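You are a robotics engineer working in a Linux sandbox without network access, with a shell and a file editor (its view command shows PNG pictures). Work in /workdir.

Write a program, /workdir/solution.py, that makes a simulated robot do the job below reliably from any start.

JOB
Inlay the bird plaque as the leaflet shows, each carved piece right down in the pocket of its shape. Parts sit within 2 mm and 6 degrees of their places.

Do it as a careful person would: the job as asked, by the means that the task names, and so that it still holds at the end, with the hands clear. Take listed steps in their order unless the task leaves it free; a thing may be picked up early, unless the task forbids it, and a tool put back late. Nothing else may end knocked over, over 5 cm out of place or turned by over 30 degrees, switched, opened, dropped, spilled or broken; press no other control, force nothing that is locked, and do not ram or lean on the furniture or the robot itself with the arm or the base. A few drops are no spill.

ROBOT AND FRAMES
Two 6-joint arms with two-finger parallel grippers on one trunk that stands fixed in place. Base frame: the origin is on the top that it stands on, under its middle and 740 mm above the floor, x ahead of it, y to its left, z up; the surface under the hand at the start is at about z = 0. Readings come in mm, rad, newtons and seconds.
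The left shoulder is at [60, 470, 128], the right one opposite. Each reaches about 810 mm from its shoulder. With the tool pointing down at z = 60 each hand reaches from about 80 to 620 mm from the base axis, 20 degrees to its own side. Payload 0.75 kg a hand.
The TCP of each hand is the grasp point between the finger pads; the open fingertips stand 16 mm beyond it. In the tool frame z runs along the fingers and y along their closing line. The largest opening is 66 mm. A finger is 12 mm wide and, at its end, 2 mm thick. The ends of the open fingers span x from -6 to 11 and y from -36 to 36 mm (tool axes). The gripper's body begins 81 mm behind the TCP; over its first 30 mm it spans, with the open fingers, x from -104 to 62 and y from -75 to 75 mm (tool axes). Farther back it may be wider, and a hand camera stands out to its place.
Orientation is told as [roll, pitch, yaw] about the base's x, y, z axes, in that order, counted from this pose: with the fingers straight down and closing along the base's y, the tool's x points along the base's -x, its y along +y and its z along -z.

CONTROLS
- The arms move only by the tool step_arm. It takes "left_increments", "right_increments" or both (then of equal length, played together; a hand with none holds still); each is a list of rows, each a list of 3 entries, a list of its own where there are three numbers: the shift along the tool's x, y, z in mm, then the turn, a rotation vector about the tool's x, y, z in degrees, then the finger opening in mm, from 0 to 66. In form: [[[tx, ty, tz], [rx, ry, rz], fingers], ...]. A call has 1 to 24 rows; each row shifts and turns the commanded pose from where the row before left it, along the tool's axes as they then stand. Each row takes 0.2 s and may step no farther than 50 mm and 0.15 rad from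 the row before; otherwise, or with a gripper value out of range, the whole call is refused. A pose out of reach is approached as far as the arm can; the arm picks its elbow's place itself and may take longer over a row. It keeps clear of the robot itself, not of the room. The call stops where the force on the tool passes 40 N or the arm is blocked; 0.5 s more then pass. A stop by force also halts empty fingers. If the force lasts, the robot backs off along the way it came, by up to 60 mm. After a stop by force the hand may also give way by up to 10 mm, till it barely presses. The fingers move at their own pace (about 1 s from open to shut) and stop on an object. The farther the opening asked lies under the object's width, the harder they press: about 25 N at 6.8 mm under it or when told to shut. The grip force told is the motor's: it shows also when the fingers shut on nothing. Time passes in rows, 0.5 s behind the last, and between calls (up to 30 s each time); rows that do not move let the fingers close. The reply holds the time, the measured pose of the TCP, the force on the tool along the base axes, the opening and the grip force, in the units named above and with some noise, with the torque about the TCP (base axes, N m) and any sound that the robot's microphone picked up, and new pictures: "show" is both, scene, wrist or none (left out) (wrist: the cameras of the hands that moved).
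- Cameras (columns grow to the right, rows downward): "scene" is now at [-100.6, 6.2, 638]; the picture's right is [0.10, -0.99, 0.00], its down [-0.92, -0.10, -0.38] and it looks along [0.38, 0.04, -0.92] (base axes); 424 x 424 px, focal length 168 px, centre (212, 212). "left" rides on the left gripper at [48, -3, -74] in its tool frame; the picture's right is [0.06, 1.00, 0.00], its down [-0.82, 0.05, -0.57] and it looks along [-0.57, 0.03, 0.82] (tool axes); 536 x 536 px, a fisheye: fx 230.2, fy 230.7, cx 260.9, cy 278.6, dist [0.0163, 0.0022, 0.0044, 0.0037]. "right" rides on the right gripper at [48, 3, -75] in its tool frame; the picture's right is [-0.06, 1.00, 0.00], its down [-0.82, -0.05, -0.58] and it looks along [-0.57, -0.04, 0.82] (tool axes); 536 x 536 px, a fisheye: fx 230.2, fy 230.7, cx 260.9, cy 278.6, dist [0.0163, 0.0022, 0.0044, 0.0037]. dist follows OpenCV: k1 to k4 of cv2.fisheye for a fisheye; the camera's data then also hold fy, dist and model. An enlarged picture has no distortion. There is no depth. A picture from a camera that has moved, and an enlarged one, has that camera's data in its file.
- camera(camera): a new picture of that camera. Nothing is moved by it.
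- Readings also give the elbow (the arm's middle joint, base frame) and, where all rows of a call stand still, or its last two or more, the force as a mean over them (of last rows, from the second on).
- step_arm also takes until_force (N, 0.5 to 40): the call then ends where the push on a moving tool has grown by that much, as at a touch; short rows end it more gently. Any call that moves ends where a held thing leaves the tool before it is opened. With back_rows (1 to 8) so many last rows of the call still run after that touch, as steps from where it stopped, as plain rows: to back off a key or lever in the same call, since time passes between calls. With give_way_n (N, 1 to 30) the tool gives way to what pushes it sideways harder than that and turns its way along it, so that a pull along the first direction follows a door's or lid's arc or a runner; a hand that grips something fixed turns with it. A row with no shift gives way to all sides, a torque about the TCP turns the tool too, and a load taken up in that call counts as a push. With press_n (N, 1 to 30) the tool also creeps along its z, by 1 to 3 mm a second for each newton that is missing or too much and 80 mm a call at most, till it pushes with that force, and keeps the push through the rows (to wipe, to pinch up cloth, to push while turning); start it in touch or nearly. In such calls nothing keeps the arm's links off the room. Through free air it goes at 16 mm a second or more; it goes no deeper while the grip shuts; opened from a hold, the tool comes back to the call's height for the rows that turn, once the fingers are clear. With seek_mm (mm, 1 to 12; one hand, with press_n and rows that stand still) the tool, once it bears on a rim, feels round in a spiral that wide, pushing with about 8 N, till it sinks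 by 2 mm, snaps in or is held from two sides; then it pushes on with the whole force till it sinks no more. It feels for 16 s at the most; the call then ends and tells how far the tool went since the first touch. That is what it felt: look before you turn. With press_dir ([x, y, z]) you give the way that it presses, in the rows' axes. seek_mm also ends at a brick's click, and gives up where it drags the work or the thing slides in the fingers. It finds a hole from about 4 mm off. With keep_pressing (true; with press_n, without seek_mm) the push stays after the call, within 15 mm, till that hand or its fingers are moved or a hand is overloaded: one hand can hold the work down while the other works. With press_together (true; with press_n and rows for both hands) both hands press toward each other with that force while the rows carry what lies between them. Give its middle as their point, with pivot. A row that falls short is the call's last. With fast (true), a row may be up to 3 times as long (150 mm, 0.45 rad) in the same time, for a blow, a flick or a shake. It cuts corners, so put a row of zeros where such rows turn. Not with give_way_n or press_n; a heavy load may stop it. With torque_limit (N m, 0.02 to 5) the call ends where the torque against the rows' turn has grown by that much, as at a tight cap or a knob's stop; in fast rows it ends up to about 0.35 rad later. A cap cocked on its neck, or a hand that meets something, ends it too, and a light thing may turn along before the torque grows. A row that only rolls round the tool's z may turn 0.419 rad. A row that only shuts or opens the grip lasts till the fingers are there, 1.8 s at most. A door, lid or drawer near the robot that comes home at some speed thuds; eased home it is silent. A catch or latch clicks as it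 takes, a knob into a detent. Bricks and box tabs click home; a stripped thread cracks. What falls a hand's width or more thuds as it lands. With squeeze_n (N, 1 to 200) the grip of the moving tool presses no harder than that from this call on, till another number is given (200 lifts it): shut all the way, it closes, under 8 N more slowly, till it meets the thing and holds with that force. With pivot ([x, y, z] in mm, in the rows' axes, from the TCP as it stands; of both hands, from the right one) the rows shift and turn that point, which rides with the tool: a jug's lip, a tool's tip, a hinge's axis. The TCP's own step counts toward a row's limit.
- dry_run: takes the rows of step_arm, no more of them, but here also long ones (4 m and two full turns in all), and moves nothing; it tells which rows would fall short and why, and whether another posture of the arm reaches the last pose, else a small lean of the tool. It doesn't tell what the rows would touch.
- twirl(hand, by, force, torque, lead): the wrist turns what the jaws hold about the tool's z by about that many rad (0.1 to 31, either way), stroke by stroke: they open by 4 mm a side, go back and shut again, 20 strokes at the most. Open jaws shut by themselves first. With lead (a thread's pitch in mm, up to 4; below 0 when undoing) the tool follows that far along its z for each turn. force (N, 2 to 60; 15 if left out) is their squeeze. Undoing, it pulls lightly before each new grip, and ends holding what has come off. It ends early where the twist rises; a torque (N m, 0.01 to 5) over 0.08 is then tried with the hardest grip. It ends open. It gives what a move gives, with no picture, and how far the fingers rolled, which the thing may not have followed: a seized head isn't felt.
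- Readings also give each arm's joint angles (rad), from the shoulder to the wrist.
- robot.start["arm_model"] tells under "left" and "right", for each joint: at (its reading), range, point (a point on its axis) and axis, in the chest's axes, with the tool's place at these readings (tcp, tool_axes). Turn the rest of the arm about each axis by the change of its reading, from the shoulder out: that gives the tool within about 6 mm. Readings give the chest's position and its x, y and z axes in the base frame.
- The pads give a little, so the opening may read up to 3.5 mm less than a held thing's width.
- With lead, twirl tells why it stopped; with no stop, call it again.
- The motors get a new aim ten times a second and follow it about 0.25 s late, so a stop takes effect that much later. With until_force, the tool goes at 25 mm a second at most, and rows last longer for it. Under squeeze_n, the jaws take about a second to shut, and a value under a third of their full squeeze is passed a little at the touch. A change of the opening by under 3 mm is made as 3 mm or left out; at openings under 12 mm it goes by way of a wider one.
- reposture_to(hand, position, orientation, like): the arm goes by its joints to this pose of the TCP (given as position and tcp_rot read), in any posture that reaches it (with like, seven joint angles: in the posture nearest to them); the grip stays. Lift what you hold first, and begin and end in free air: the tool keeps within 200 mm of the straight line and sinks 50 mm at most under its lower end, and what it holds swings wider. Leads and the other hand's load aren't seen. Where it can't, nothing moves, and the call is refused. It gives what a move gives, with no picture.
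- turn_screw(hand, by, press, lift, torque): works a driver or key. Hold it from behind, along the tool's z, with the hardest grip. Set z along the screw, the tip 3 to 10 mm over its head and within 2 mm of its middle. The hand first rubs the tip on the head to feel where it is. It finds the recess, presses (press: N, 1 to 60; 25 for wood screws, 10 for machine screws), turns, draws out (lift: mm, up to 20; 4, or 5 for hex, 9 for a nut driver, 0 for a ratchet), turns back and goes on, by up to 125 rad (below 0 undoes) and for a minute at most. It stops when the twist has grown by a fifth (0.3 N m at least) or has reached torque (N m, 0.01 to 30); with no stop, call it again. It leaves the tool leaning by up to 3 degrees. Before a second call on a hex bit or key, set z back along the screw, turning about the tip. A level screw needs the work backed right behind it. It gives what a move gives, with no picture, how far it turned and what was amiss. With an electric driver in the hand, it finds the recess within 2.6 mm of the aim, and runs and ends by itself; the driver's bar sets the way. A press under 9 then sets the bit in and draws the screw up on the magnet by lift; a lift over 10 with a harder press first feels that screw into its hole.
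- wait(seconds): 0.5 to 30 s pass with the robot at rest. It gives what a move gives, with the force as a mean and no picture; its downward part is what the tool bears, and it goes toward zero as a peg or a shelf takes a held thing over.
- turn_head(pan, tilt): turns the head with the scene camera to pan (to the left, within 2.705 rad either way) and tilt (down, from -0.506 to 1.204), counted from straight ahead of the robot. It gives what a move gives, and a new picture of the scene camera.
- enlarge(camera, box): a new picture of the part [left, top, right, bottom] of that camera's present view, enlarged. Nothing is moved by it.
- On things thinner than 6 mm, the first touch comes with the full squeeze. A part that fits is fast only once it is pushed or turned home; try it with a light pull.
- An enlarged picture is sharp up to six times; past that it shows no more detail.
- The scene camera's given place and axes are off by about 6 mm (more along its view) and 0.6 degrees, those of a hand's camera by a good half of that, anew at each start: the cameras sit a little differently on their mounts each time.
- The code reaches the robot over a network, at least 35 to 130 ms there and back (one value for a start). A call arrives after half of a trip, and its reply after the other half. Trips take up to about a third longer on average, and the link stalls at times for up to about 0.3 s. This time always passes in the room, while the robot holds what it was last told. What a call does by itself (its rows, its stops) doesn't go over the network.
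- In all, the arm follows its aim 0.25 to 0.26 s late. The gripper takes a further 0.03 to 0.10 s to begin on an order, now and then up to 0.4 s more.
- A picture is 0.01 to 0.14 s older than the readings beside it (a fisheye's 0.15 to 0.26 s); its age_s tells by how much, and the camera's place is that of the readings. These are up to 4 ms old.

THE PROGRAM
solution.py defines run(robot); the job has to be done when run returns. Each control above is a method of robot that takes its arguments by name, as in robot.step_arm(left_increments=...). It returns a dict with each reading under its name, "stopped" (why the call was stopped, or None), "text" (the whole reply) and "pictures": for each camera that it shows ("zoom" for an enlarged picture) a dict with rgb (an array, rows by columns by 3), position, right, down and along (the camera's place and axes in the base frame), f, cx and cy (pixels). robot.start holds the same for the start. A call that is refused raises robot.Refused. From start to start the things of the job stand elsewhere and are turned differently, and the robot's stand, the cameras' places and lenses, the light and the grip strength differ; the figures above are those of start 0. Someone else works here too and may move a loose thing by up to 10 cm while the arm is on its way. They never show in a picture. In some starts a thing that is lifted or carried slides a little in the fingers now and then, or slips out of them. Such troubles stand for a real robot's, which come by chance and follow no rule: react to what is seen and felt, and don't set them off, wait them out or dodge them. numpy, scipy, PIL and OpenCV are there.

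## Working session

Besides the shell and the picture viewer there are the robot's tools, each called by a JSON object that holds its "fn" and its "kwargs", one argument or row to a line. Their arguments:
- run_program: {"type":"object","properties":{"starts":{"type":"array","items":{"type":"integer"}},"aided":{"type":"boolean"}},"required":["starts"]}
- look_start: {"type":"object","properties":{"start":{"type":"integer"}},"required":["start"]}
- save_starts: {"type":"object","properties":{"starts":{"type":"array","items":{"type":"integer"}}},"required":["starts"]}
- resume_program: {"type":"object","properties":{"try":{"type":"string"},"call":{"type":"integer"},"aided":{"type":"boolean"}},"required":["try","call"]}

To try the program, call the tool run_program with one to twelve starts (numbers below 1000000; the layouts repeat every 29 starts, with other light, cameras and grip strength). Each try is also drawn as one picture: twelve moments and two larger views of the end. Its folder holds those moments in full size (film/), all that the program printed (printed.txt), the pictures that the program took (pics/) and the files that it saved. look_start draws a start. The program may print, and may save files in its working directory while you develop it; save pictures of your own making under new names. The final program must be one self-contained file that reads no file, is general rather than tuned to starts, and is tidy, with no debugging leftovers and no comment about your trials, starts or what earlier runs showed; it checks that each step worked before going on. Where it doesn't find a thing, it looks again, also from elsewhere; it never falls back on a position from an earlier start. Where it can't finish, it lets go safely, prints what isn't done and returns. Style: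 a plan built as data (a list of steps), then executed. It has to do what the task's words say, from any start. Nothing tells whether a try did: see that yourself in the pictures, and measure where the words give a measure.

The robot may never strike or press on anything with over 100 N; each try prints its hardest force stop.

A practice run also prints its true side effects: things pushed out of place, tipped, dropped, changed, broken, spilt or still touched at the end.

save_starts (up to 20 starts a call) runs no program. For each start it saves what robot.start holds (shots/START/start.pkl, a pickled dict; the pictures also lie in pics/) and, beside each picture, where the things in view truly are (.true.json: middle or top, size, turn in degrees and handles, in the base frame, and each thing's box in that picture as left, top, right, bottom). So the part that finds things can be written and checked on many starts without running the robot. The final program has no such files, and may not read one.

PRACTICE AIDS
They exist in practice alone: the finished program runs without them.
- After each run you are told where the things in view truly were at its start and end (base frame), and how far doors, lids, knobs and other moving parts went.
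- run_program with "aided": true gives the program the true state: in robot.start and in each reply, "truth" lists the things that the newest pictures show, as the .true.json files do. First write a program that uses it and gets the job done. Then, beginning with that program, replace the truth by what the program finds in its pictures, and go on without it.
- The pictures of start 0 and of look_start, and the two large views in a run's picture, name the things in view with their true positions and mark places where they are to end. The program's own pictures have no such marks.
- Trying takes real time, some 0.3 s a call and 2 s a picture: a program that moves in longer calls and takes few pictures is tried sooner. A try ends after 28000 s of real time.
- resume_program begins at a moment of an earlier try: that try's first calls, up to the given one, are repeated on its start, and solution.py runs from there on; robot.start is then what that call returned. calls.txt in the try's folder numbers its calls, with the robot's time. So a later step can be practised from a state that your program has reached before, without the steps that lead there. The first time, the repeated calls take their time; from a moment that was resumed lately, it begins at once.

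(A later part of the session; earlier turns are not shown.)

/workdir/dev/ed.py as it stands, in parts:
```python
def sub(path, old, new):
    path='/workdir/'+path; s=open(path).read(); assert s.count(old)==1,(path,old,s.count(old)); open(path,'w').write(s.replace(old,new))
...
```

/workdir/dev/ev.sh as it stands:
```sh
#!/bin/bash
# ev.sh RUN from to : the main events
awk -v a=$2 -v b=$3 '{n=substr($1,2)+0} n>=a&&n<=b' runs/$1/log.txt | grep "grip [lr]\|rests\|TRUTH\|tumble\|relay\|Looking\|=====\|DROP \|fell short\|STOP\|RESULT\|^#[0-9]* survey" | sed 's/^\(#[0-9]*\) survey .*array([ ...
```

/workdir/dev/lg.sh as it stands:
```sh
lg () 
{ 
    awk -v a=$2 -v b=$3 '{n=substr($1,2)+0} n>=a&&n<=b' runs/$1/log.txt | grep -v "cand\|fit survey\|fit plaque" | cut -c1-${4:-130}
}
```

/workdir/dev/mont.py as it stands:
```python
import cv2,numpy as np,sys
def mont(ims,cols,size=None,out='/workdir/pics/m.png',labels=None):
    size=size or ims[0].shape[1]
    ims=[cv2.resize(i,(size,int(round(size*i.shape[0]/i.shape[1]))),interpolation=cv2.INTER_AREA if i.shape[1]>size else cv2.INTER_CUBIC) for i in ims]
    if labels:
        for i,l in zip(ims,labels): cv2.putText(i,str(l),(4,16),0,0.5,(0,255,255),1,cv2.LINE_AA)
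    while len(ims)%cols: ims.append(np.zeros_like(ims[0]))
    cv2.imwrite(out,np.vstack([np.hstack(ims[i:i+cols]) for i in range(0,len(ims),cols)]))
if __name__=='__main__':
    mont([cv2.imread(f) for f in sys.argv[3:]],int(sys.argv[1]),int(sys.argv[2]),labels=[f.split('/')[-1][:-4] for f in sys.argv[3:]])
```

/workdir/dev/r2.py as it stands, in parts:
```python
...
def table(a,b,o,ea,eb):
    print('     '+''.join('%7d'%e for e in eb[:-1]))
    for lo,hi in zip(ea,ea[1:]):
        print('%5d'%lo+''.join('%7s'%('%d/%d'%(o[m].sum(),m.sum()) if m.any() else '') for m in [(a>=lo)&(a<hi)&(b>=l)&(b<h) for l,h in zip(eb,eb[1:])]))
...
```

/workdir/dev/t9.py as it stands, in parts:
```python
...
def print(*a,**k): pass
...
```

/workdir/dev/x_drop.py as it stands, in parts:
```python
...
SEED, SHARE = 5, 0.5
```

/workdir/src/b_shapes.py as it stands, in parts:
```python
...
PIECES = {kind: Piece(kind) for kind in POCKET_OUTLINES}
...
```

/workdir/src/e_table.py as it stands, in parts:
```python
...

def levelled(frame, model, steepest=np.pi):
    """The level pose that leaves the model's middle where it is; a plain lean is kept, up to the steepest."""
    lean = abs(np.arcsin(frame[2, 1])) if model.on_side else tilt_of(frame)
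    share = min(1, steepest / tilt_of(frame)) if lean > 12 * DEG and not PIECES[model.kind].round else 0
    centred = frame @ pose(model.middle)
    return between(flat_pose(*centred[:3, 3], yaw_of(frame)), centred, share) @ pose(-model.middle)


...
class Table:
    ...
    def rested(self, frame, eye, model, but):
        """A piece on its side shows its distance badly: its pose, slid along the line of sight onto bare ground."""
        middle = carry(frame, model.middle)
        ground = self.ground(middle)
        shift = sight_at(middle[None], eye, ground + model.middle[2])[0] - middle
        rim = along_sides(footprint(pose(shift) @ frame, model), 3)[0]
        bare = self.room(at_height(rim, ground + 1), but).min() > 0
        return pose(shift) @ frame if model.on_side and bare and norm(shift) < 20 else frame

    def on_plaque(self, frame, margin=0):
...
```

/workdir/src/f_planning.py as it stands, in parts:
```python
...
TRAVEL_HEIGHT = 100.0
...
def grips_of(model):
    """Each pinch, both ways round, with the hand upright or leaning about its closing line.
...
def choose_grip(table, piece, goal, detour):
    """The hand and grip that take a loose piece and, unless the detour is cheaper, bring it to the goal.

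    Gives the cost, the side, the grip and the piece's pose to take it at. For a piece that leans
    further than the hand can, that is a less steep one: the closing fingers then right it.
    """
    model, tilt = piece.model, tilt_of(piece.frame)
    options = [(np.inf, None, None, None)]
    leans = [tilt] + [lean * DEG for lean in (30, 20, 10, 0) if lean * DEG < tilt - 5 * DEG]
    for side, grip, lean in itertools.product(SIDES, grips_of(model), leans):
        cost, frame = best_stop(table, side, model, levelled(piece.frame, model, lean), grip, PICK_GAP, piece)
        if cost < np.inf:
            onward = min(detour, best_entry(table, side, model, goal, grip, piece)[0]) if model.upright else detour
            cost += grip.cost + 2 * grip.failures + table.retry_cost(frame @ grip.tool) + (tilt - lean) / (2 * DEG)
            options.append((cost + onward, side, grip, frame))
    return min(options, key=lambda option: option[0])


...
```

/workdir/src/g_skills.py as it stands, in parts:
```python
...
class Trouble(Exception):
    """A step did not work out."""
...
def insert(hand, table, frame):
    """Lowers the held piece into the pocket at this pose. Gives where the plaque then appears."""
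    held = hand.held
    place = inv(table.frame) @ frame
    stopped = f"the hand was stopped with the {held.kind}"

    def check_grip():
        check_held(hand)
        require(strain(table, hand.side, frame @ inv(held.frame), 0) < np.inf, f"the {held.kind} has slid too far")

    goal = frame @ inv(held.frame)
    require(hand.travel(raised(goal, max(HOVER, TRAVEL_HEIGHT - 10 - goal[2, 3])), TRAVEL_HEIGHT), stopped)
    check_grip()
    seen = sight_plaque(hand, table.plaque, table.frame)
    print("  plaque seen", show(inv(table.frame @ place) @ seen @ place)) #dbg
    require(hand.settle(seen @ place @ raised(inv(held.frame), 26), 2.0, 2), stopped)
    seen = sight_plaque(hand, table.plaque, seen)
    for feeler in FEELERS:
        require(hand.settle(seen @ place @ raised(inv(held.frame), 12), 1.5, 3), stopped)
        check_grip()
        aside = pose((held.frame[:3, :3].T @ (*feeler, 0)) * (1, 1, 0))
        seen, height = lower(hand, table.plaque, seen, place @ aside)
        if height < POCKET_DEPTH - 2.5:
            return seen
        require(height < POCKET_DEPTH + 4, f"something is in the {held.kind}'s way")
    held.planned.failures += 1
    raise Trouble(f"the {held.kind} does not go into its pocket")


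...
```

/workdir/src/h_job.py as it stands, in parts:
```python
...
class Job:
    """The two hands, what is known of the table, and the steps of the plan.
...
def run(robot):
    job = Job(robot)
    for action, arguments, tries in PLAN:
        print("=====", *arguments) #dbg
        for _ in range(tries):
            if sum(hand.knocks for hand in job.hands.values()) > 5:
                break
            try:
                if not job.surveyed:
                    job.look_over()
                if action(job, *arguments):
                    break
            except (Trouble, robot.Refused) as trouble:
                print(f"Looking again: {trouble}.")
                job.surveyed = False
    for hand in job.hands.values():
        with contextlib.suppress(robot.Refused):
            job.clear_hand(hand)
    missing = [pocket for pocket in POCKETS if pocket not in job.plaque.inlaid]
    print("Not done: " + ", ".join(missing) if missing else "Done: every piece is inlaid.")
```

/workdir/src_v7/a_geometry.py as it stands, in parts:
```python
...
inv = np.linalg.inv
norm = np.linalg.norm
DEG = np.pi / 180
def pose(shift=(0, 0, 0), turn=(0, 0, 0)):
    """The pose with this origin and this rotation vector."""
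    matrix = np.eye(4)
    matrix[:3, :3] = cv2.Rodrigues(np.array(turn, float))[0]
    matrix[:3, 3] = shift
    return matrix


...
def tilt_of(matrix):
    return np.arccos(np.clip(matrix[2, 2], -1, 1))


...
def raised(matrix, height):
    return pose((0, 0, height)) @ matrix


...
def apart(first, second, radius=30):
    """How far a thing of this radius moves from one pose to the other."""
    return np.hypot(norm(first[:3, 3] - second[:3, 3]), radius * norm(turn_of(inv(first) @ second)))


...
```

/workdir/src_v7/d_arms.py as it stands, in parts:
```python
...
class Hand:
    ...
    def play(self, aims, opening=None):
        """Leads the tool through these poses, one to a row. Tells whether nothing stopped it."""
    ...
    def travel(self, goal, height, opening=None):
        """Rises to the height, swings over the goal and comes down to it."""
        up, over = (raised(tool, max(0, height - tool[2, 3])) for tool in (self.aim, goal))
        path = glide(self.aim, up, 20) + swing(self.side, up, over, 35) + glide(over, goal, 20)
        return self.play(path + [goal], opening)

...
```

```bash
cd /workdir && python3 - <<'E'
import sys; sys.path.insert(0,'dev')
from ed import sub
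sub('src/e_table.py','''def levelled(frame, model, steepest=np.pi):''','''def leans(frame, model):
    """Whether a piece at this pose plainly does not lie flat."""
    return not model.round and (abs(np.arcsin(frame[2, 1])) if model.on_side else tilt_of(frame)) > 12 * DEG


def levelled(frame, model, steepest=np.pi):''')
sub('src/e_table.py','''    lean = abs(np.arcsin(frame[2, 1])) if model.on_side else tilt_of(frame)
    share = min(1, steepest / tilt_of(frame)) if lean > 12 * DEG and not PIECES[model.kind].round else 0
''','''    share = min(1, steepest / tilt_of(frame)) if leans(frame, model) else 0
''')
sub('src/e_table.py','''        return pose(shift) @ frame if model.on_side and bare and norm(shift) < 20 else frame
''','''        flat = model.on_side and not leans(frame, model)
        return pose(shift) @ frame if flat and bare and norm(shift) < 20 else frame
''')
sub('src/f_planning.py','''    leans = [tilt] + [lean * DEG for lean in (30, 20, 10, 0) if lean * DEG < tilt - 5 * DEG]
''','''    eased = [lean * DEG for lean in (30, 20, 10, 0) if lean * DEG < tilt - 5 * DEG]
''')
sub('src/f_planning.py','grips_of(model), leans):','grips_of(model), [tilt] + eased):')
sub('src/g_skills.py','''    """Lowers the held piece into the pocket at this pose. Gives where the plaque then appears."""
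    held = hand.held
''','''    """Lowers the held piece into the pocket at this pose. Gives where the plaque then appears.

    Should something be in the way, it must be found again: so sightings there are no longer distrusted.
    """
    held = hand.held
    table.mistaken = [miss for miss in table.mistaken if apart(miss.frame, frame, 0) > 40]
''')
E
cat > dev/x_berry.py <<'E'
_insert = insert; RNG = []; COUNT = Counter()
NAMES = {}
def insert(hand, table, frame):
    if not RNG: RNG.append(np.random.default_rng(int(abs(hand.robot.start["left_position"][0]) * 1000) + SEED))
    rng, key = RNG[0], tuple((inv(table.frame) @ frame)[:3, 3].round(-1))
    COUNT[key] += 1
    if COUNT[key] <= 3:
        goal = frame @ inv(hand.held.frame); a = rng.uniform(0, 6.3)
        hand.travel(pose(rng.uniform(4, 8) * np.array([np.cos(a), np.sin(a), 0])) @ raised(goal, rng.uniform(25, 55)), TRAVEL_HEIGHT)
        hand.play([hand.aim] * 2, hand.width + 6); hand.held = None
        print("DROP berry")
        raise Trouble("DROPPED berry")
    return _insert(hand, table, frame)
E
sed -n '/^_search = /,$p' dev/x_drop.py >> dev/x_berry.py; cat >> dev/x_berry.py <<'E'
BERRIES = [(Job.inlay, (p,), 24) for p in ("upper berry", "lower berry")]
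PLAN = PLAN[:2] + BERRIES + [(Job.look_over, (True,), 2)] + BERRIES
E
dev/build.sh dev/x_berry.py
```

```text
(no output)
```

{"fn": "run_program", "kwargs": {
  "starts": [7,10,3],
  "aided": true
}}

```text
start 7: the program ran to its end; ended at 845 s after 582 calls; force stops 0; side effects: none; picture: runs/033_start7/film.png
truly, at the start (base frame, mm): walnut plaque middle [364.0, 37.0, 12.0], turned -91.0 degrees; bird body middle [397.0, 355.0, 16.0], turned -101.0 degrees; bird wing middle [409.0, 251.0, 15.0], turned -64.0 degrees; bird tail middle [323.0, 238.0, 16.0], turned -124.0 degrees; branch middle [278.0, 354.0, 15.0], turned -79.0 degrees; long leaf middle [401.0, -187.0, 15.0], turned -90.0 degrees; long leaf middle [400.0, -263.0, 15.0], turned -105.0 degrees; long leaf middle [400.0, -340.0, 15.0], turned -150.0 degrees; short leaf middle [296.0, -188.0, 15.0], turned -120.0 degrees; short leaf middle [296.0, -263.0, 15.0], turned -80.0 degrees; short leaf middle [296.0, -338.0, 15.0], turned -25.0 degrees; berry middle [221.0, 325.0, 15.0], turned -103.0 degrees; berry middle [258.0, 218.0, 15.0], turned -89.0 degrees; leaf tray middle [355.0, -265.0, 8.0], turned -90.0 degrees; bird tray middle [352.0, 310.0, 8.0], turned -89.0 degrees; leaflet middle [615.0, 59.0, 133.0], turned -88.0 degrees
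truly, at the end (base frame, mm): walnut plaque middle [363.0, 36.0, 12.0], turned -92.0 degrees; bird body middle [384.0, 351.0, 16.0], turned -101.0 degrees; bird wing middle [396.0, 247.0, 15.0], turned -64.0 degrees; bird tail middle [309.0, 233.0, 16.0], turned -124.0 degrees; branch middle [264.0, 350.0, 15.0], turned -79.0 degrees; long leaf middle [401.0, -187.0, 15.0], turned -90.0 degrees; long leaf middle [400.0, -263.0, 15.0], turned -105.0 degrees; long leaf middle [400.0, -340.0, 15.0], turned -150.0 degrees; short leaf middle [296.0, -188.0, 15.0], turned -120.0 degrees; short leaf middle [296.0, -263.0, 15.0], turned -80.0 degrees; short leaf middle [296.0, -338.0, 15.0], turned -25.0 degrees; berry middle [285.0, 51.0, 27.0], turned -21.0 degrees; berry middle [440.0, 14.0, 27.0], turned -101.0 degrees; bird tray middle [338.0, 305.0, 8.0], turned -89.0 degrees; leaf tray middle [355.0, -265.0, 8.0], turned -90.0 degrees; duster middle [321.0, -521.0, 19.0], its own corners [[269.0, -541.0, 7.0], [227.0, -470.0, 1.0], [317.0, -547.0, 44.0], [369.0, -599.0, 1.0]], 21% lying open
#582 Not done: body, wing, tail, branch, left long leaf, upper long leaf, lower long leaf, upper short leaf, right short leaf, lower short leaf

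start 10: the program ran to its end; ended at 532 s after 433 calls; force stops 0; side effects: none; picture: runs/033_start10/film.png
truly, at the start (base frame, mm): walnut plaque middle [295.0, 16.0, 12.0], turned 23.0 degrees; bird body middle [401.0, 350.0, 16.0], turned -102.0 degrees; bird wing middle [411.0, 246.0, 15.0], turned -65.0 degrees; bird tail middle [325.0, 234.0, 16.0], turned -125.0 degrees; branch middle [281.0, 351.0, 15.0], turned -80.0 degrees; long leaf middle [401.0, -187.0, 15.0], turned -90.0 degrees; long leaf middle [400.0, -263.0, 15.0], turned -105.0 degrees; long leaf middle [400.0, -340.0, 15.0], turned -150.0 degrees; short leaf middle [296.0, -188.0, 15.0], turned -120.0 degrees; short leaf middle [296.0, -263.0, 15.0], turned -80.0 degrees; short leaf middle [296.0, -338.0, 15.0], turned -25.0 degrees; berry middle [237.0, 352.0, 15.0], turned 146.0 degrees; berry middle [260.0, 215.0, 15.0], turned -90.0 degrees; leaf tray middle [355.0, -265.0, 8.0], turned -90.0 degrees; bird tray middle [355.0, 305.0, 8.0], turned -90.0 degrees; leaflet middle [607.0, 29.0, 133.0], turned -91.0 degrees
truly, at the end (base frame, mm): walnut plaque middle [295.0, 16.0, 12.0], turned 23.0 degrees; bird body middle [401.0, 350.0, 16.0], turned -102.0 degrees; bird wing middle [411.0, 246.0, 15.0], turned -65.0 degrees; bird tail middle [325.0, 234.0, 16.0], turned -125.0 degrees; branch middle [281.0, 351.0, 15.0], turned -80.0 degrees; long leaf middle [401.0, -187.0, 15.0], turned -90.0 degrees; long leaf middle [400.0, -263.0, 15.0], turned -105.0 degrees; long leaf middle [400.0, -340.0, 15.0], turned -150.0 degrees; short leaf middle [296.0, -188.0, 15.0], turned -120.0 degrees; short leaf middle [296.0, -263.0, 15.0], turned -80.0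 degrees; short leaf middle [296.0, -338.0, 15.0], turned -25.0 degrees; berry middle [282.0, 96.0, 27.0], turned 154.0 degrees; berry middle [315.0, -60.0, 27.0], turned -138.0 degrees; bird tray middle [355.0, 305.0, 8.0], turned -90.0 degrees; leaf tray middle [355.0, -265.0, 8.0], turned -90.0 degrees; duster middle [321.0, -521.0, 19.0], its own corners [[269.0, -541.0, 7.0], [227.0, -470.0, 1.0], [317.0, -547.0, 44.0], [369.0, -599.0, 1.0]], 21% lying open
#433 Not done: body, wing, tail, branch, left long leaf, upper long leaf, lower long leaf, upper short leaf, right short leaf, lower short leaf

start 3: the program ran to its end; ended at 1365 s after 1033 calls; force stops 0; side effects: none; picture: runs/033_start3/film.png
truly, at the start (base frame, mm): walnut plaque middle [350.0, 6.0, 12.0], turned 86.0 degrees; bird body middle [401.0, 350.0, 16.0], turned -102.0 degrees; bird wing middle [411.0, 245.0, 15.0], turned -65.0 degrees; bird tail middle [325.0, 234.0, 16.0], turned -125.0 degrees; branch middle [282.0, 351.0, 15.0], turned -80.0 degrees; long leaf middle [401.0, -187.0, 15.0], turned -90.0 degrees; long leaf middle [400.0, -264.0, 15.0], turned -105.0 degrees; long leaf middle [400.0, -340.0, 15.0], turned -150.0 degrees; short leaf middle [296.0, -188.0, 15.0], turned -120.0 degrees; short leaf middle [296.0, -263.0, 15.0], turned -80.0 degrees; short leaf middle [296.0, -338.0, 15.0], turned -25.0 degrees; berry middle [127.0, 275.0, 9.0], turned -151.0 degrees; berry middle [260.0, 215.0, 15.0], turned -90.0 degrees; leaf tray middle [355.0, -265.0, 8.0], turned -90.0 degrees; bird tray middle [355.0, 305.0, 8.0], turned -90.0 degrees; leaflet middle [609.0, 37.0, 133.0], turned -90.0 degrees
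truly, at the end (base frame, mm): walnut plaque middle [350.0, 6.0, 12.0], turned 86.0 degrees; bird body middle [401.0, 350.0, 16.0], turned -102.0 degrees; bird wing middle [411.0, 245.0, 15.0], turned -65.0 degrees; bird tail middle [325.0, 234.0, 16.0], turned -125.0 degrees; branch middle [282.0, 351.0, 15.0], turned -80.0 degrees; long leaf middle [401.0, -187.0, 15.0], turned -90.0 degrees; long leaf middle [400.0, -264.0, 15.0], turned -105.0 degrees; long leaf middle [400.0, -340.0, 15.0], turned -150.0 degrees; short leaf middle [296.0, -188.0, 15.0], turned -120.0 degrees; short leaf middle [296.0, -263.0, 15.0], turned -80.0 degrees; short leaf middle [296.0, -338.0, 15.0], turned -25.0 degrees; berry middle [273.0, 32.0, 27.0], turned 73.0 degrees; berry middle [426.0, -9.0, 30.0], turned -6.0 degrees; bird tray middle [355.0, 305.0, 8.0], turned -90.0 degrees; leaf tray middle [355.0, -265.0, 8.0], turned -90.0 degrees; duster middle [321.0, -521.0, 19.0], its own corners [[269.0, -541.0, 7.0], [227.0, -470.0, 1.0], [316.0, -547.0, 44.0], [369.0, -599.0, 1.0]], 21% lying open
#1033 Not done: body, wing, tail, branch, left long leaf, upper long leaf, lower long leaf, upper short leaf, right short leaf, lower short leaf, lower berry
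```

```bash
cd /workdir && for r in 033_start7 033_start10 033_start3; do echo $r; grep -o "Looking again.*" runs/$r/log.txt | sort | uniq -c | sort -rn | sed 's/Looking again: //' | tr -s ' ' | tr '\n' ';'; echo; done; n=$(grep "DROP " runs/033_start3/log.txt | tail -1 | cut -d' ' -f1 | tr -d '#'); dev/ev.sh 033_start3 $n $((n+200)) 100 | grep -v "^#[0-9]* survey" | head -48
```

```text
033_start7
 6 DROPPED berry.; 2 the berry is not where it was.; 1 the hand was stopped with the berry.; 1 it is not clear how the berry lies.;
033_start10
 6 DROPPED berry.; 2 the hand was stopped at the berry.;
033_start3
 39 no berry is to be seen.; 6 DROPPED berry.; 4 the berry is not where it was.;
#259 DROP berry
#259 Looking again: DROPPED berry.
#264  grip right 10.5 10 width 17 at [413.  -6.  24.] berry 2
#267   TRUTH [(13, 58, [426.0, -9.0, 30.0])] NONE
#267 Looking again: the berry is not where it was.
#273  grip right 10.5 10 width 17 at [413.  -6.  24.] berry 2
#275   TRUTH [(13, 58, [426.0, -9.0, 30.0])] NONE
#275 Looking again: the berry is not where it was.
#284  grip left 10.7 10 width 17 at [413. -10.  24.] berry 2
#286   TRUTH [(13, 58, [426.0, -9.0, 30.0])] NONE
#286 Looking again: the berry is not where it was.
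#305 Looking again: no berry is to be seen.
#324 Looking again: no berry is to be seen.
#343 Looking again: no berry is to be seen.
#362 Looking again: no berry is to be seen.
#381 Looking again: no berry is to be seen.
#400 Looking again: no berry is to be seen.
#419 Looking again: no berry is to be seen.
#438 Looking again: no berry is to be seen.
#457 Looking again: no berry is to be seen.
```

```bash
cd /workdir && . dev/lg.sh; lg 033_start3 264 268 140; awk '{n=substr($1,2)+0} n>=260&&n<=305' runs/033_start3/log.txt | grep "cand berry" | head -12; python3 dev/show.py 4 380 033_start3 267p 267 275 286
```

```text
#264 survey (array([340.,   7.]), 86) [array([343., 302.]), array([ 344., -263.])] [('wing', 0, [400.0, 245.0, 6.0], 0.55), ('long leaf', 0,
#264 survey (array([340.,   7.]), 86) [array([343., 302.]), array([ 344., -263.])] [('wing', 0, [400.0, 245.0, 6.0], 0.55), ('long leaf', 0,
#264  grip right 10.5 10 width 17 at [413.  -6.  24.] berry 2
#267   fit search berry 267_zoom 0.60 29
#267   TRUTH [(13, 58, [426.0, -9.0, 30.0])] NONE
#267 Looking again: the berry is not where it was.
#264    cand berry [412. 257.   6.] 0.65 0.54 0.61 0
#264    cand berry [323. 233.   6.] 0.73 0.53 0.56 0
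#264    cand berry [400. 250.   6.] 0.52 0.42 0.50 0
#264    cand berry [310. 237.   6.] 0.55 0.53 0.56 0
#264    cand berry [410.  -6.  24.] 0.53 0.40 0.45 0
#264    cand berry [410. -13.  24.] 0.78 0.19 0.40 0
#264    cand berry [410.  -6.  24.] 0.56 0.42 0.44 1
#264    cand berry [413.  -6.  24.] 0.76 0.54 0.52 2
#264    cand berry [416. -13.  24.] 0.69 0.21 0.43 1
#264    cand berry [414. -13.  24.] 0.82 0.24 0.42 2
#273    cand berry [412. 257.   6.] 0.65 0.51 0.61 0
#273    cand berry [323. 233.   6.] 0.73 0.53 0.56 0
```

View /workdir/pics/m.png

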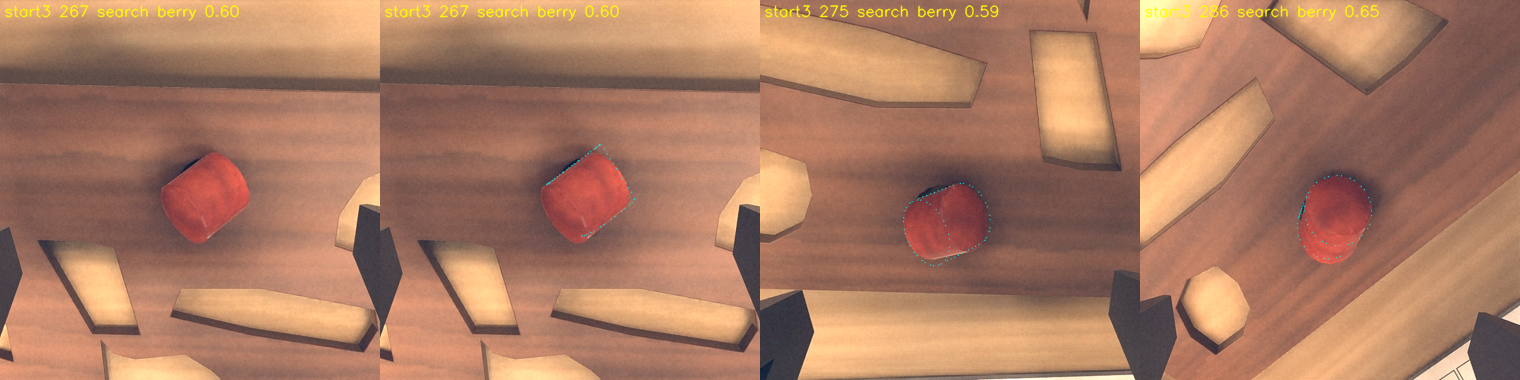

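```bash
cd /workdir && ls && ls dev src && wc -l src/* final_v2.py solution.py
```

```text
__pycache__
dev
final_v1.py
final_v2.py
pics
runs
shots
solution.py
src
src_v1
src_v2
src_v3
src_v4
src_v5
src_v6
src_v7
start0
dev:
R4.pkl
R4_base.pkl
R5.pkl
a1.py
a2.py
b1.py
b2.py
b3.py
ba.py
berries.pkl
berries2.pkl
build.sh
c1.py
c5.py
c6.py
cases4.pkl
cases5.pkl
dbg.py
dev_list.py
e1.py
e2.py
e3.py
e4.py
e5.py
e6.py
e7.py
e8.py
ed.py
ends.py
ev.sh
explib.py
f1.py
f2.py
f3.py
final.sh
gather.py
j1.py
k1.py
k2.py
k3.py
k4.py
k5.py
k6.py
k7.py
lg.sh
lib.py
m1.py
m2.py
m3.py
m3b.py
m4.py
m5.py
m6.py
meas.py
mont.py
p1.py
p2.py
pieces.pkl
pockets.pkl
pockets2.pkl
poses23.pkl
put.py
q1.py
q2.py
q3.py
q4.py
q5.py
r1.py
r2.py
r3.py
r4.py
r5.py
r6.py
r7.py
rec.py
s1.py
seat14.pkl
shapes.pkl
show.py
sum.py
t1.py
t10.py
t11.py
t2.py
t3.py
t4.py
t5.py
t6.py
t7.py
t8.py
t9.py
v1.py
v2.py
v3.py
views14.pkl
vis0.py
x_berry.py
x_drop.py
x_dry.py
x_slip.py
x_tumble.py

src:
a_geometry.py
b_shapes.py
c_vision.py
d_arms.py
e_table.py
f_planning.py
g_skills.py
h_job.py
   121 src/a_geometry.py
   318 src/b_shapes.py
   270 src/c_vision.py
   224 src/d_arms.py
   237 src/e_table.py
   200 src/f_planning.py
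   357 src/g_skills.py
   195 src/h_job.py
  1875 final_v2.py
  1987 solution.py
  5784 total
```

```bash
cd /workdir && cat src/a_geometry* src/b_shapes* | cut -c1-200
```

```text
"""Inlays the bird plaque: twelve carved pieces, each right down in the pocket of its shape.

The scene camera finds the plaque and the pieces by their known outlines. A hand takes a piece,
measures with its own camera how the piece sits in the fingers and where the pocket is, lowers it
in line and checks that it is seated. The plan is the list PLAN at the end of the file.
"""
import contextlib
import functools
import itertools
from collections import Counter
from dataclasses import dataclass

import cv2
import numpy as np
from numpy.lib.stride_tricks import sliding_window_view
from scipy.ndimage import map_coordinates, maximum_filter
from scipy.optimize import least_squares
from scipy.spatial import ConvexHull
from scipy.spatial.transform import Rotation

# ----------------------------------------------------------------------------- geometry
# Lengths are in mm and angles in rad. A pose is a 4 x 4 matrix.

inv = np.linalg.inv
norm = np.linalg.norm
DEG = np.pi / 180


def pose(shift=(0, 0, 0), turn=(0, 0, 0)):
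    """The pose with this origin and this rotation vector."""
    matrix = np.eye(4)
    matrix[:3, :3] = cv2.Rodrigues(np.array(turn, float))[0]
    matrix[:3, 3] = shift
    return matrix


def flat_pose(x, y, z, yaw):
    return pose((x, y, z), (0, 0, yaw))


def turn_of(matrix):
    return Rotation.from_matrix(matrix[:3, :3]).as_rotvec()


def yaw_of(matrix):
    return np.arctan2(matrix[1, 0] - matrix[0, 1], matrix[0, 0] + matrix[1, 1])


def tilt_of(matrix):
    return np.arccos(np.clip(matrix[2, 2], -1, 1))


def carry(matrix, points):
    return np.asarray(points, float) @ matrix[:3, :3].T + matrix[:3, 3]


def raised(matrix, height):
    return pose((0, 0, height)) @ matrix


def between(start, end, share):
    return pose(share * (end[:3, 3] - start[:3, 3])) @ start @ pose(turn=share * turn_of(inv(start) @ end))


def apart(first, second, radius=30):
    """How far a thing of this radius moves from one pose to the other."""
    return np.hypot(norm(first[:3, 3] - second[:3, 3]), radius * norm(turn_of(inv(first) @ second)))


def wrap(angle):
    return (angle + np.pi) % (2 * np.pi) - np.pi


def unit(vectors):
    return vectors / (norm(vectors, axis=-1, keepdims=True) + 1e-12)


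def at_height(points, z):
    return np.column_stack([points, np.broadcast_to(z, len(points))])


def inward_normals(polygon):
    sides = unit(np.roll(polygon, -1, 0) - polygon)
    return np.column_stack([-sides[:, 1], sides[:, 0]])


def inset(polygon, margin):
    """An anticlockwise polygon with every side moved inward by the margin."""
    after = inward_normals(polygon)
    before = np.roll(after, 1, 0)
    return polygon + margin * (after + before) / (1 + (after * before).sum(1))[:, None]


def convex(points):
    """The anticlockwise polygon round these points, as seen from above."""
    return points[ConvexHull(points[:, :2].round(6)).vertices, :2]


def depth_inside(polygon, points):
    """How far each point lies inside the polygon (below zero: outside)."""
    sides = np.roll(polygon, -1, 0) - polygon
    offsets = points[:, None, :2] - polygon
    share = np.clip((offsets * sides).sum(2) / (sides ** 2).sum(1), 0, 1)
    distance = norm(offsets - share[..., None] * sides, axis=2).min(1)
    spans = (offsets[..., 1] >= 0) != (offsets[..., 1] >= sides[:, 1])
    left = (sides[:, 0] * offsets[..., 1] - sides[:, 1] * offsets[..., 0] > 0) == (sides[:, 1] > 0)
    return np.where((spans & left).sum(1) % 2 == 1, distance, -distance)


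def along_sides(polygon, spacing, trim=0.6):
    """Points spread along a polygon's sides, clear of the corners, and the side of each."""
    points, sides = [], []
    for index, (start, end) in enumerate(zip(polygon, np.roll(polygon, -1, 0))):
        length = norm(end - start)
        count = max(1, round((length - 2 * trim) / spacing))
        reach = trim + (np.arange(count) + 0.5) / count * (length - 2 * trim)
        points.append(start + np.outer(reach / length, end - start))
        sides += [index] * count
    return np.vstack(points), np.array(sides)


# ----------------------------------------------------------------------------- the kit's shapes

CLEARANCE = 0.46
POCKET_DEPTH = 5.55

POCKET_OUTLINES = {
    "body": [(-29.92, 32.54), (-23.21, 24.58), (-24.97, 4.55), (-22.72, -8.25), (-15.51, -24.92),
             (-7.15, -32.75), (1.64, -38.50), (18.37, -36.13), (25.84, -38.06), (29.53, -43.66),
             (27.99, -12.62), (24.52, -1.73), (10.12, 19.72), (6.53, 36.67), (3.23, 41.91), (-3.19, 44.57),
             (-11.54, 43.45), (-19.04, 37.62)],
    "wing": [(-2.64, 27.37), (-6.95, 27.33), (-14.63, 21.52), (-15.70, 9.49), (-13.17, -1.27), (-2.56, -24.38),
             (10.21, -23.16), (16.18, -23.70), (15.26, -4.68), (12.08, 4.97)],
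    "tail": [(-13.80, 15.89), (-6.54, -12.72), (5.11, -14.61), (16.30, -14.56), (1.88, 15.96)],
    "branch": [(-28.64, 11.65), (-31.90, 3.53), (-29.61, -3.23), (6.85, -9.42), (32.29, -8.59), (35.83, 0.28),
               (8.36, 6.59)],
    "long leaf": [(29.23, -0.25), (15.27, 7.71), (-0.08, 11.26), (-16.26, 7.50), (-27.34, -0.39),
                  (-16.64, -7.83), (-2.22, -10.92), (12.76, -8.33)],
    "short leaf": [(20.07, 0.73), (8.85, 10.41), (-3.35, 12.71), (-13.64, 7.97), (-19.08, 0.73),
                   (-12.13, -8.80), (0.06, -13.32), (12.58, -8.50)],
    "berry": [(9.61 * np.cos(k * np.pi / 8), 9.61 * np.sin(k * np.pi / 8)) for k in range(16)],
}
# Each piece's carved top: how far it lies within the pocket's outline, and the height at which its
# edge shows on the far side and on the near side.
TOPS = {"body": (0.51, 19.56, 19.81), "wing": (0.48, 16.87, 17.01), "tail": (0.33, 17.90, 18.21),
        "branch": (0.40, 17.35, 16.45), "long leaf": (0.37, 17.01, 17.28), "short leaf": (0.29, 16.84, 16.92),
        "berry": (0.38, 16.79, 17.11)}
# Hues against the table's wood, as logarithms of red over green and of blue over green.
RED = (0.58, 0.13)
TINTS = {"body": (-0.075, 0.13), "wing": RED, "tail": RED, "berry": RED, "branch": (0.235, -0.09),
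         "long leaf": (-0.39, -0.27), "short leaf": (0.03, -0.54)}
# Weights of red, green and blue that rise from walnut to pale wood, even in shade, and from black to any colour.
PALER, BRIGHTER = np.array([-2.6, 5.0, -1.2]), np.array([0, 1.7, 0])
PLAQUE_HALF, PLAQUE_HEIGHT = 105.0, 24.0
TRAY_FLOOR = 6.3

# name: (kind of piece, x, y, yaw in degrees), from the plaque's middle, the bird's head toward +y
POCKETS = {
    "body": ("body", -7.53, 13.47, 0.0),
    "wing": ("wing", 0.37, 4.77, 0.0),
    "tail": ("tail", 22.78, -48.04, 0.0),
    "branch": ("branch", -36.39, -39.39, 0.0),
    "left long leaf": ("long leaf", -67.19, 17.79, 102.94),
    "upper long leaf": ("long leaf", 62.34, 61.27, 52.90),
    "lower long leaf": ("long leaf", 69.23, -42.20, -52.17),
    "upper short leaf": ("short leaf", -66.10, 72.52, 126.59),
    "right short leaf": ("short leaf", 68.55, 7.86, 11.61),
    "lower short leaf": ("short leaf", -66.57, -74.13, -143.31),
    "upper berry": ("berry", 19.97, 77.91, 0.0),
    "lower berry": ("berry", -12.01, -77.99, 0.0),
}


def kind_of(pocket):
    return POCKETS[pocket][0]


def seat(pocket):
    """The pose of the seated piece in the plaque's frame; the wing's pocket is in the body."""
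    _, x, y, yaw = POCKETS[pocket]
    z = PLAQUE_HEIGHT - POCKET_DEPTH
    if pocket == "wing":
        z += TOPS["body"][1] - POCKET_DEPTH
    return flat_pose(x, y, z, yaw * DEG)


def pocket_outline(pocket):
    return carry(seat(pocket), at_height(np.array(POCKET_OUTLINES[kind_of(pocket)]), 0))[:, :2]


@dataclass
class Edges:
    """Points on a model's edges, with the edges' directions.

    rise weighs red, green and blue so that their sum rises toward the left of the direction;
    it is zero where any change of colour will do.
    """
    points: np.ndarray
    directions: np.ndarray
    rise: np.ndarray

    @staticmethod
    def around(polygon, z, spacing, rise=(0, 0, 0)):
        points, sides = along_sides(polygon, spacing)
        directions = unit(np.roll(polygon, -1, 0) - polygon)[sides]
        return Edges(at_height(points, z), at_height(directions, 0), np.tile(rise, (len(points), 1)))

    @staticmethod
    def line(start, end, count, rise=(0, 0, 0)):
        points = np.linspace(start, end, count + 2)[1:-1]
        return Edges(points, np.tile(unit(end - start), (count, 1)), np.tile(rise, (count, 1)))

    @staticmethod
    def join(parts):
        return Edges(*(np.concatenate(column) for column in
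                       zip(*((e.points, e.directions, e.rise) for e in parts))))

    def __getitem__(self, keep):
        return Edges(self.points[keep], self.directions[keep], self.rise[keep])

    def __len__(self):
        return len(self.points)

    def moved(self, matrix):
        return Edges(carry(matrix, self.points), self.directions @ matrix[:3, :3].T, self.rise)

    def inward(self, distance):
        """The points of an outline's edges, moved this far into it."""
        return self.points + distance * np.cross((0, 0, 1), self.directions)

    def facing(self, eye):
        """Above zero where the eye is on the outer side of an outline's edge."""
        sight = unit(eye - self.points)
        return sight[:, 0] * self.directions[:, 1] - sight[:, 1] * self.directions[:, 0]


def sight_at(points, eye, z):
    """Where the lines from the eye through the points cross the height z."""
    return points + (eye - points) * ((z - points[:, 2]) / (eye[2] - points[:, 2]))[:, None]


class Piece:
    """A carved piece: an upright prism whose frame lies in the middle of its underside."""

    upright, on_side, leaning = True, False, False
    rest = np.eye(4)

    def __init__(self, kind):
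        self.kind, self.round = kind, kind == "berry"
        margin, self.height, near_height = TOPS[kind]
        self.outline = inset(np.array(POCKET_OUTLINES[kind]), CLEARANCE)
        self.radius = norm(self.outline, axis=1).max()
        self.middle = np.array([0, 0, self.height / 2])
        self.corners = at_height(self.outline, 0)
        self.hull = np.vstack([self.corners, at_height(self.outline, self.height)])
        spacing = 1.5 if kind == "body" else 1.0
        top = inset(np.array(POCKET_OUTLINES[kind]), margin)
        self.far, self.near = Edges.around(top, self.height, spacing), Edges.around(top, near_height, spacing)
        self.foot = Edges.around(self.outline, 0, spacing)
        self.marks = self.foot[:0]
        if kind == "body":
            wing = pocket_outline("wing") - seat("body")[:2, 3]
            self.marks = Edges.around(wing, self.height, spacing)

    def top(self, eye, least=0.07):
        """The top's edges, but for those that run close beside the foot's."""
        return Edges.join([self.far[self.far.facing(eye) < 0.015], self.near[self.near.facing(eye) > least]])

    def edges(self, eye):
        """The edges that show from the eye, which is given in the piece's frame."""
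        above = eye[2] > self.height / 2
        parts, rim = ([self.top(eye), self.marks], self.foot) if above else ([self.foot], self.near)
        walls = [rim[rim.facing(eye) > 0.012]]
        facing = -(inward_normals(self.outline) * unit(eye - self.corners)[:, :2]).sum(1)
        for corner, this, last in zip(self.corners, facing, np.roll(facing, 1)):
            if this * last < 0 and max(this, last) > 0.05:
                walls.append(Edges.line(corner, corner + (0, 0, self.height), 10))
        walls = Edges.join(walls)
        if 0 < eye[2] < self.height + 1:
            return Edges.join([walls, parts[0][parts[0].facing(eye) > 0.012]])
        clear = depth_inside(self.outline, sight_at(walls.points, eye, self.height * above)) < -0.15
        return Edges.join(parts + [walls[clear]])

    def hides(self, points, eye, margin=1.0):
        """Which points lie behind or within the piece as seen from the eye (all in its frame)."""
        hidden = np.zeros(len(points), bool)
        near = norm(np.cross(points - self.middle, unit(eye - points)), axis=1) < self.radius + 12 + margin
        for z in np.linspace(0, self.height, 5):
            test = near & (points[:, 2] < z + 1)
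            hidden[test] |= depth_inside(self.outline, sight_at(points[test], eye, z)) > -margin
        return hidden


class Toppled:
    """A piece that lies upside down, or with its top toward +y: on its side, or leaning on something.

    Its frame is level and lies on the ground under the piece; rest is the piece's own frame in it.
    """

    upright = False

    def __init__(self, piece, turn):
        self.piece, self.kind = piece, piece.kind
        self.on_side, self.leaning = turn[2, 2] > -0.5, turn[2, 2] > 0.1
        self.round = piece.round and not self.on_side
        self.rest = pose((*-carry(turn, piece.middle)[:2], -carry(turn, piece.hull)[:, 2].min())) @ turn
        self.hull, self.middle = carry(self.rest, piece.hull), carry(self.rest, piece.middle)
        self.outline = convex(self.hull) if self.on_side else carry(self.rest, piece.corners)[::-1, :2]
        self.height, self.radius = self.hull[:, 2].max(), piece.radius

    def edges(self, eye):
        return self.piece.edges(carry(inv(self.rest), eye)).moved(self.rest)


def rests_of(piece):
    """The ways in which a piece can lie: upright, upside down, and on or toward each side that it balances on."""
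    corners = convex(piece.outline)
    yaws = []
    for start, end in zip(corners, np.roll(corners, -1, 0)):
        along = unit(end - start)
        if start @ along < 0 < end @ along and norm(start - start @ along * along) < 30:
            yaws.append(np.pi - np.arctan2(along[1], along[0]))
    turns = [(180, 0)] + ([(-90, 0)] if piece.round else list(itertools.product((-90, -60, -30), yaws)))
    return [piece] + [Toppled(piece, pose(turn=(roll * DEG, 0, 0)) @ pose(turn=(0, 0, yaw))) for roll, yaw in turns]


PIECES = {kind: Piece(kind) for kind in POCKET_OUTLINES}
RESTS = {kind: rests_of(piece) for kind, piece in PIECES.items()}


class Plaque:
    """The dark plaque with its pale pocket floors; its frame lies in the middle of its underside.

    filled gives the pose of the piece in each pocket that has one; doubtful names those
    of them whose piece has yet to be seen right down.
    """

    outline = PLAQUE_HALF * np.array([(-1, -1), (1, -1), (1, 1), (-1, 1)], float)
    middle = np.array([0, 0, PLAQUE_HEIGHT])
    height = PLAQUE_HEIGHT
    radius = 150.0

    def __init__(self):
        self.filled, self.doubtful = {}, set()
        self.far = Edges.around(self.outline, PLAQUE_HEIGHT, 2.5, -PALER)
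        self.near = Edges.around(self.outline, PLAQUE_HEIGHT, 2.5, BRIGHTER)
        self.outlines = {name: pocket_outline(name) for name in POCKETS if name != "wing"}
        self.rims = {name: Edges.around(outline, PLAQUE_HEIGHT, 1.5, PALER)
                     for name, outline in self.outlines.items()}

    @property
    def inlaid(self):
        return {name: frame for name, frame in self.filled.items() if name not in self.doubtful}

    def empty(self, pocket):
        """Notes that this pocket has no piece; the wing's pocket goes with the body."""
        for name in (pocket, "wing") if pocket == "body" else (pocket,):
            self.filled.pop(name, None)
            self.doubtful.discard(name)

    def edges(self, eye):
        """The border, the rims of the pale floors and the tops of inlaid pieces, as far as they show."""
        floor = PLAQUE_HEIGHT - POCKET_DEPTH
        parts = [self.far[self.far.facing(eye) < 0], self.near[self.near.facing(eye) > 0.04]]
        for name, rim in self.rims.items():
            if name not in self.filled:
                near = rim[rim.facing(eye) >= 0]
                far = rim[rim.facing(eye) < 0].moved(pose((0, 0, -POCKET_DEPTH)))
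                for edges, z in ((near, floor), (far, PLAQUE_HEIGHT)):
                    parts.append(edges[depth_inside(self.outlines[name], sight_at(edges.inward(1), eye, z)) > 0.8])
        edges = Edges.join(parts)
        parts = [edges[~self.hides(edges.points, eye)]]
        for name, frame in self.inlaid.items():
            top = PIECES[kind_of(name)].top(carry(inv(frame), eye), 0.2).moved(frame)
            parts.append(top[~self.hides(top.points, eye, but=name)])
        return Edges.join(parts)

    def hides(self, points, eye, but=None):
        """Which points lie behind inlaid pieces."""
        hidden = np.zeros(len(points), bool)
        for name, frame in self.filled.items():
            if name != but:
                into = inv(frame)
                hidden |= PIECES[kind_of(name)].hides(carry(into, points), carry(into, eye), 1.5)
        return hidden

    def cover(self, pocket, frame):
        """Tells which points of a pocket's piece are sunk or behind others, with the plaque at this pose.

        The pose and the points are in a camera's frame.
        """
        into, rim = inv(frame), seat(pocket)[2, 3] + POCKET_DEPTH + 0.7
        return lambda points: (carry(into, points)[:, 2] < rim) | self.hides(carry(into, points), into[:3, 3], pocket)

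    def place_of(self, pocket):
        """Where a piece belongs; the wing goes by where the body has come to lie."""
        return self.filled["body"] @ inv(seat("body")) @ seat("wing") if pocket == "wing" else seat(pocket)


class Tray:
    """A shallow wooden tray, known by its rim."""

    outline = np.array([(-145, -130), (145, -130), (145, 130), (-145, 130)], float)
    height = 15.0
    radius = 195.0
    middle = np.array([0, 0, height])
    rim = Edges.around(inset(outline, 2.5), height - 3, 6.0)

    def edges(self, eye):
        return self.rim


class Fingers:
    """The fingertips as the hand's camera sees them, in the tool's frame."""

    TIP = np.array([3.4, 0.0, 16.6])
    PROFILE = np.array([(14.7, 10.3, -10), (8.45, 1.9, 16.6), (8.45, 0.3, 16.6), (-1.6, 0.3, 16.6), (-9.4, 0.3, -30)])
    KNUCKLE = np.array([21.5, 0.0, -37.5])
    middle = TIP

    def __init__(self, opening):
        self.opening = opening
        self.profiles = {side: (self.PROFILE + (0, opening / 2, 0)) * (1, side, 1) for side in (1, -1)}

    def edges(self, eye):
        return Edges.join([Edges.line(start, end, count, -side * BRIGHTER) for side, profile in self.profiles.items()
                           for start, end, count in zip(profile, profile[1:], (20, 2, 10, 24))])

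    def hides(self, points, eye, margin=1.0):
        sights = unit(points - eye)
        by_knuckles = sights @ np.cross((0, 1, 0), self.KNUCKLE - eye) < 0
        hidden = np.zeros(len(points), bool)
        for side, profile in self.profiles.items():
            normals = side * unit(np.cross(profile[:-1] - eye, profile[1:] - eye))
            outer, _, end, inner = (sights @ normals.T < margin / norm(self.TIP - eye)).T
            hidden |= (points[:, 1] * side > self.opening / 2 + 0.5) & (outer | by_knuckles) & end & inner
        return hidden
```

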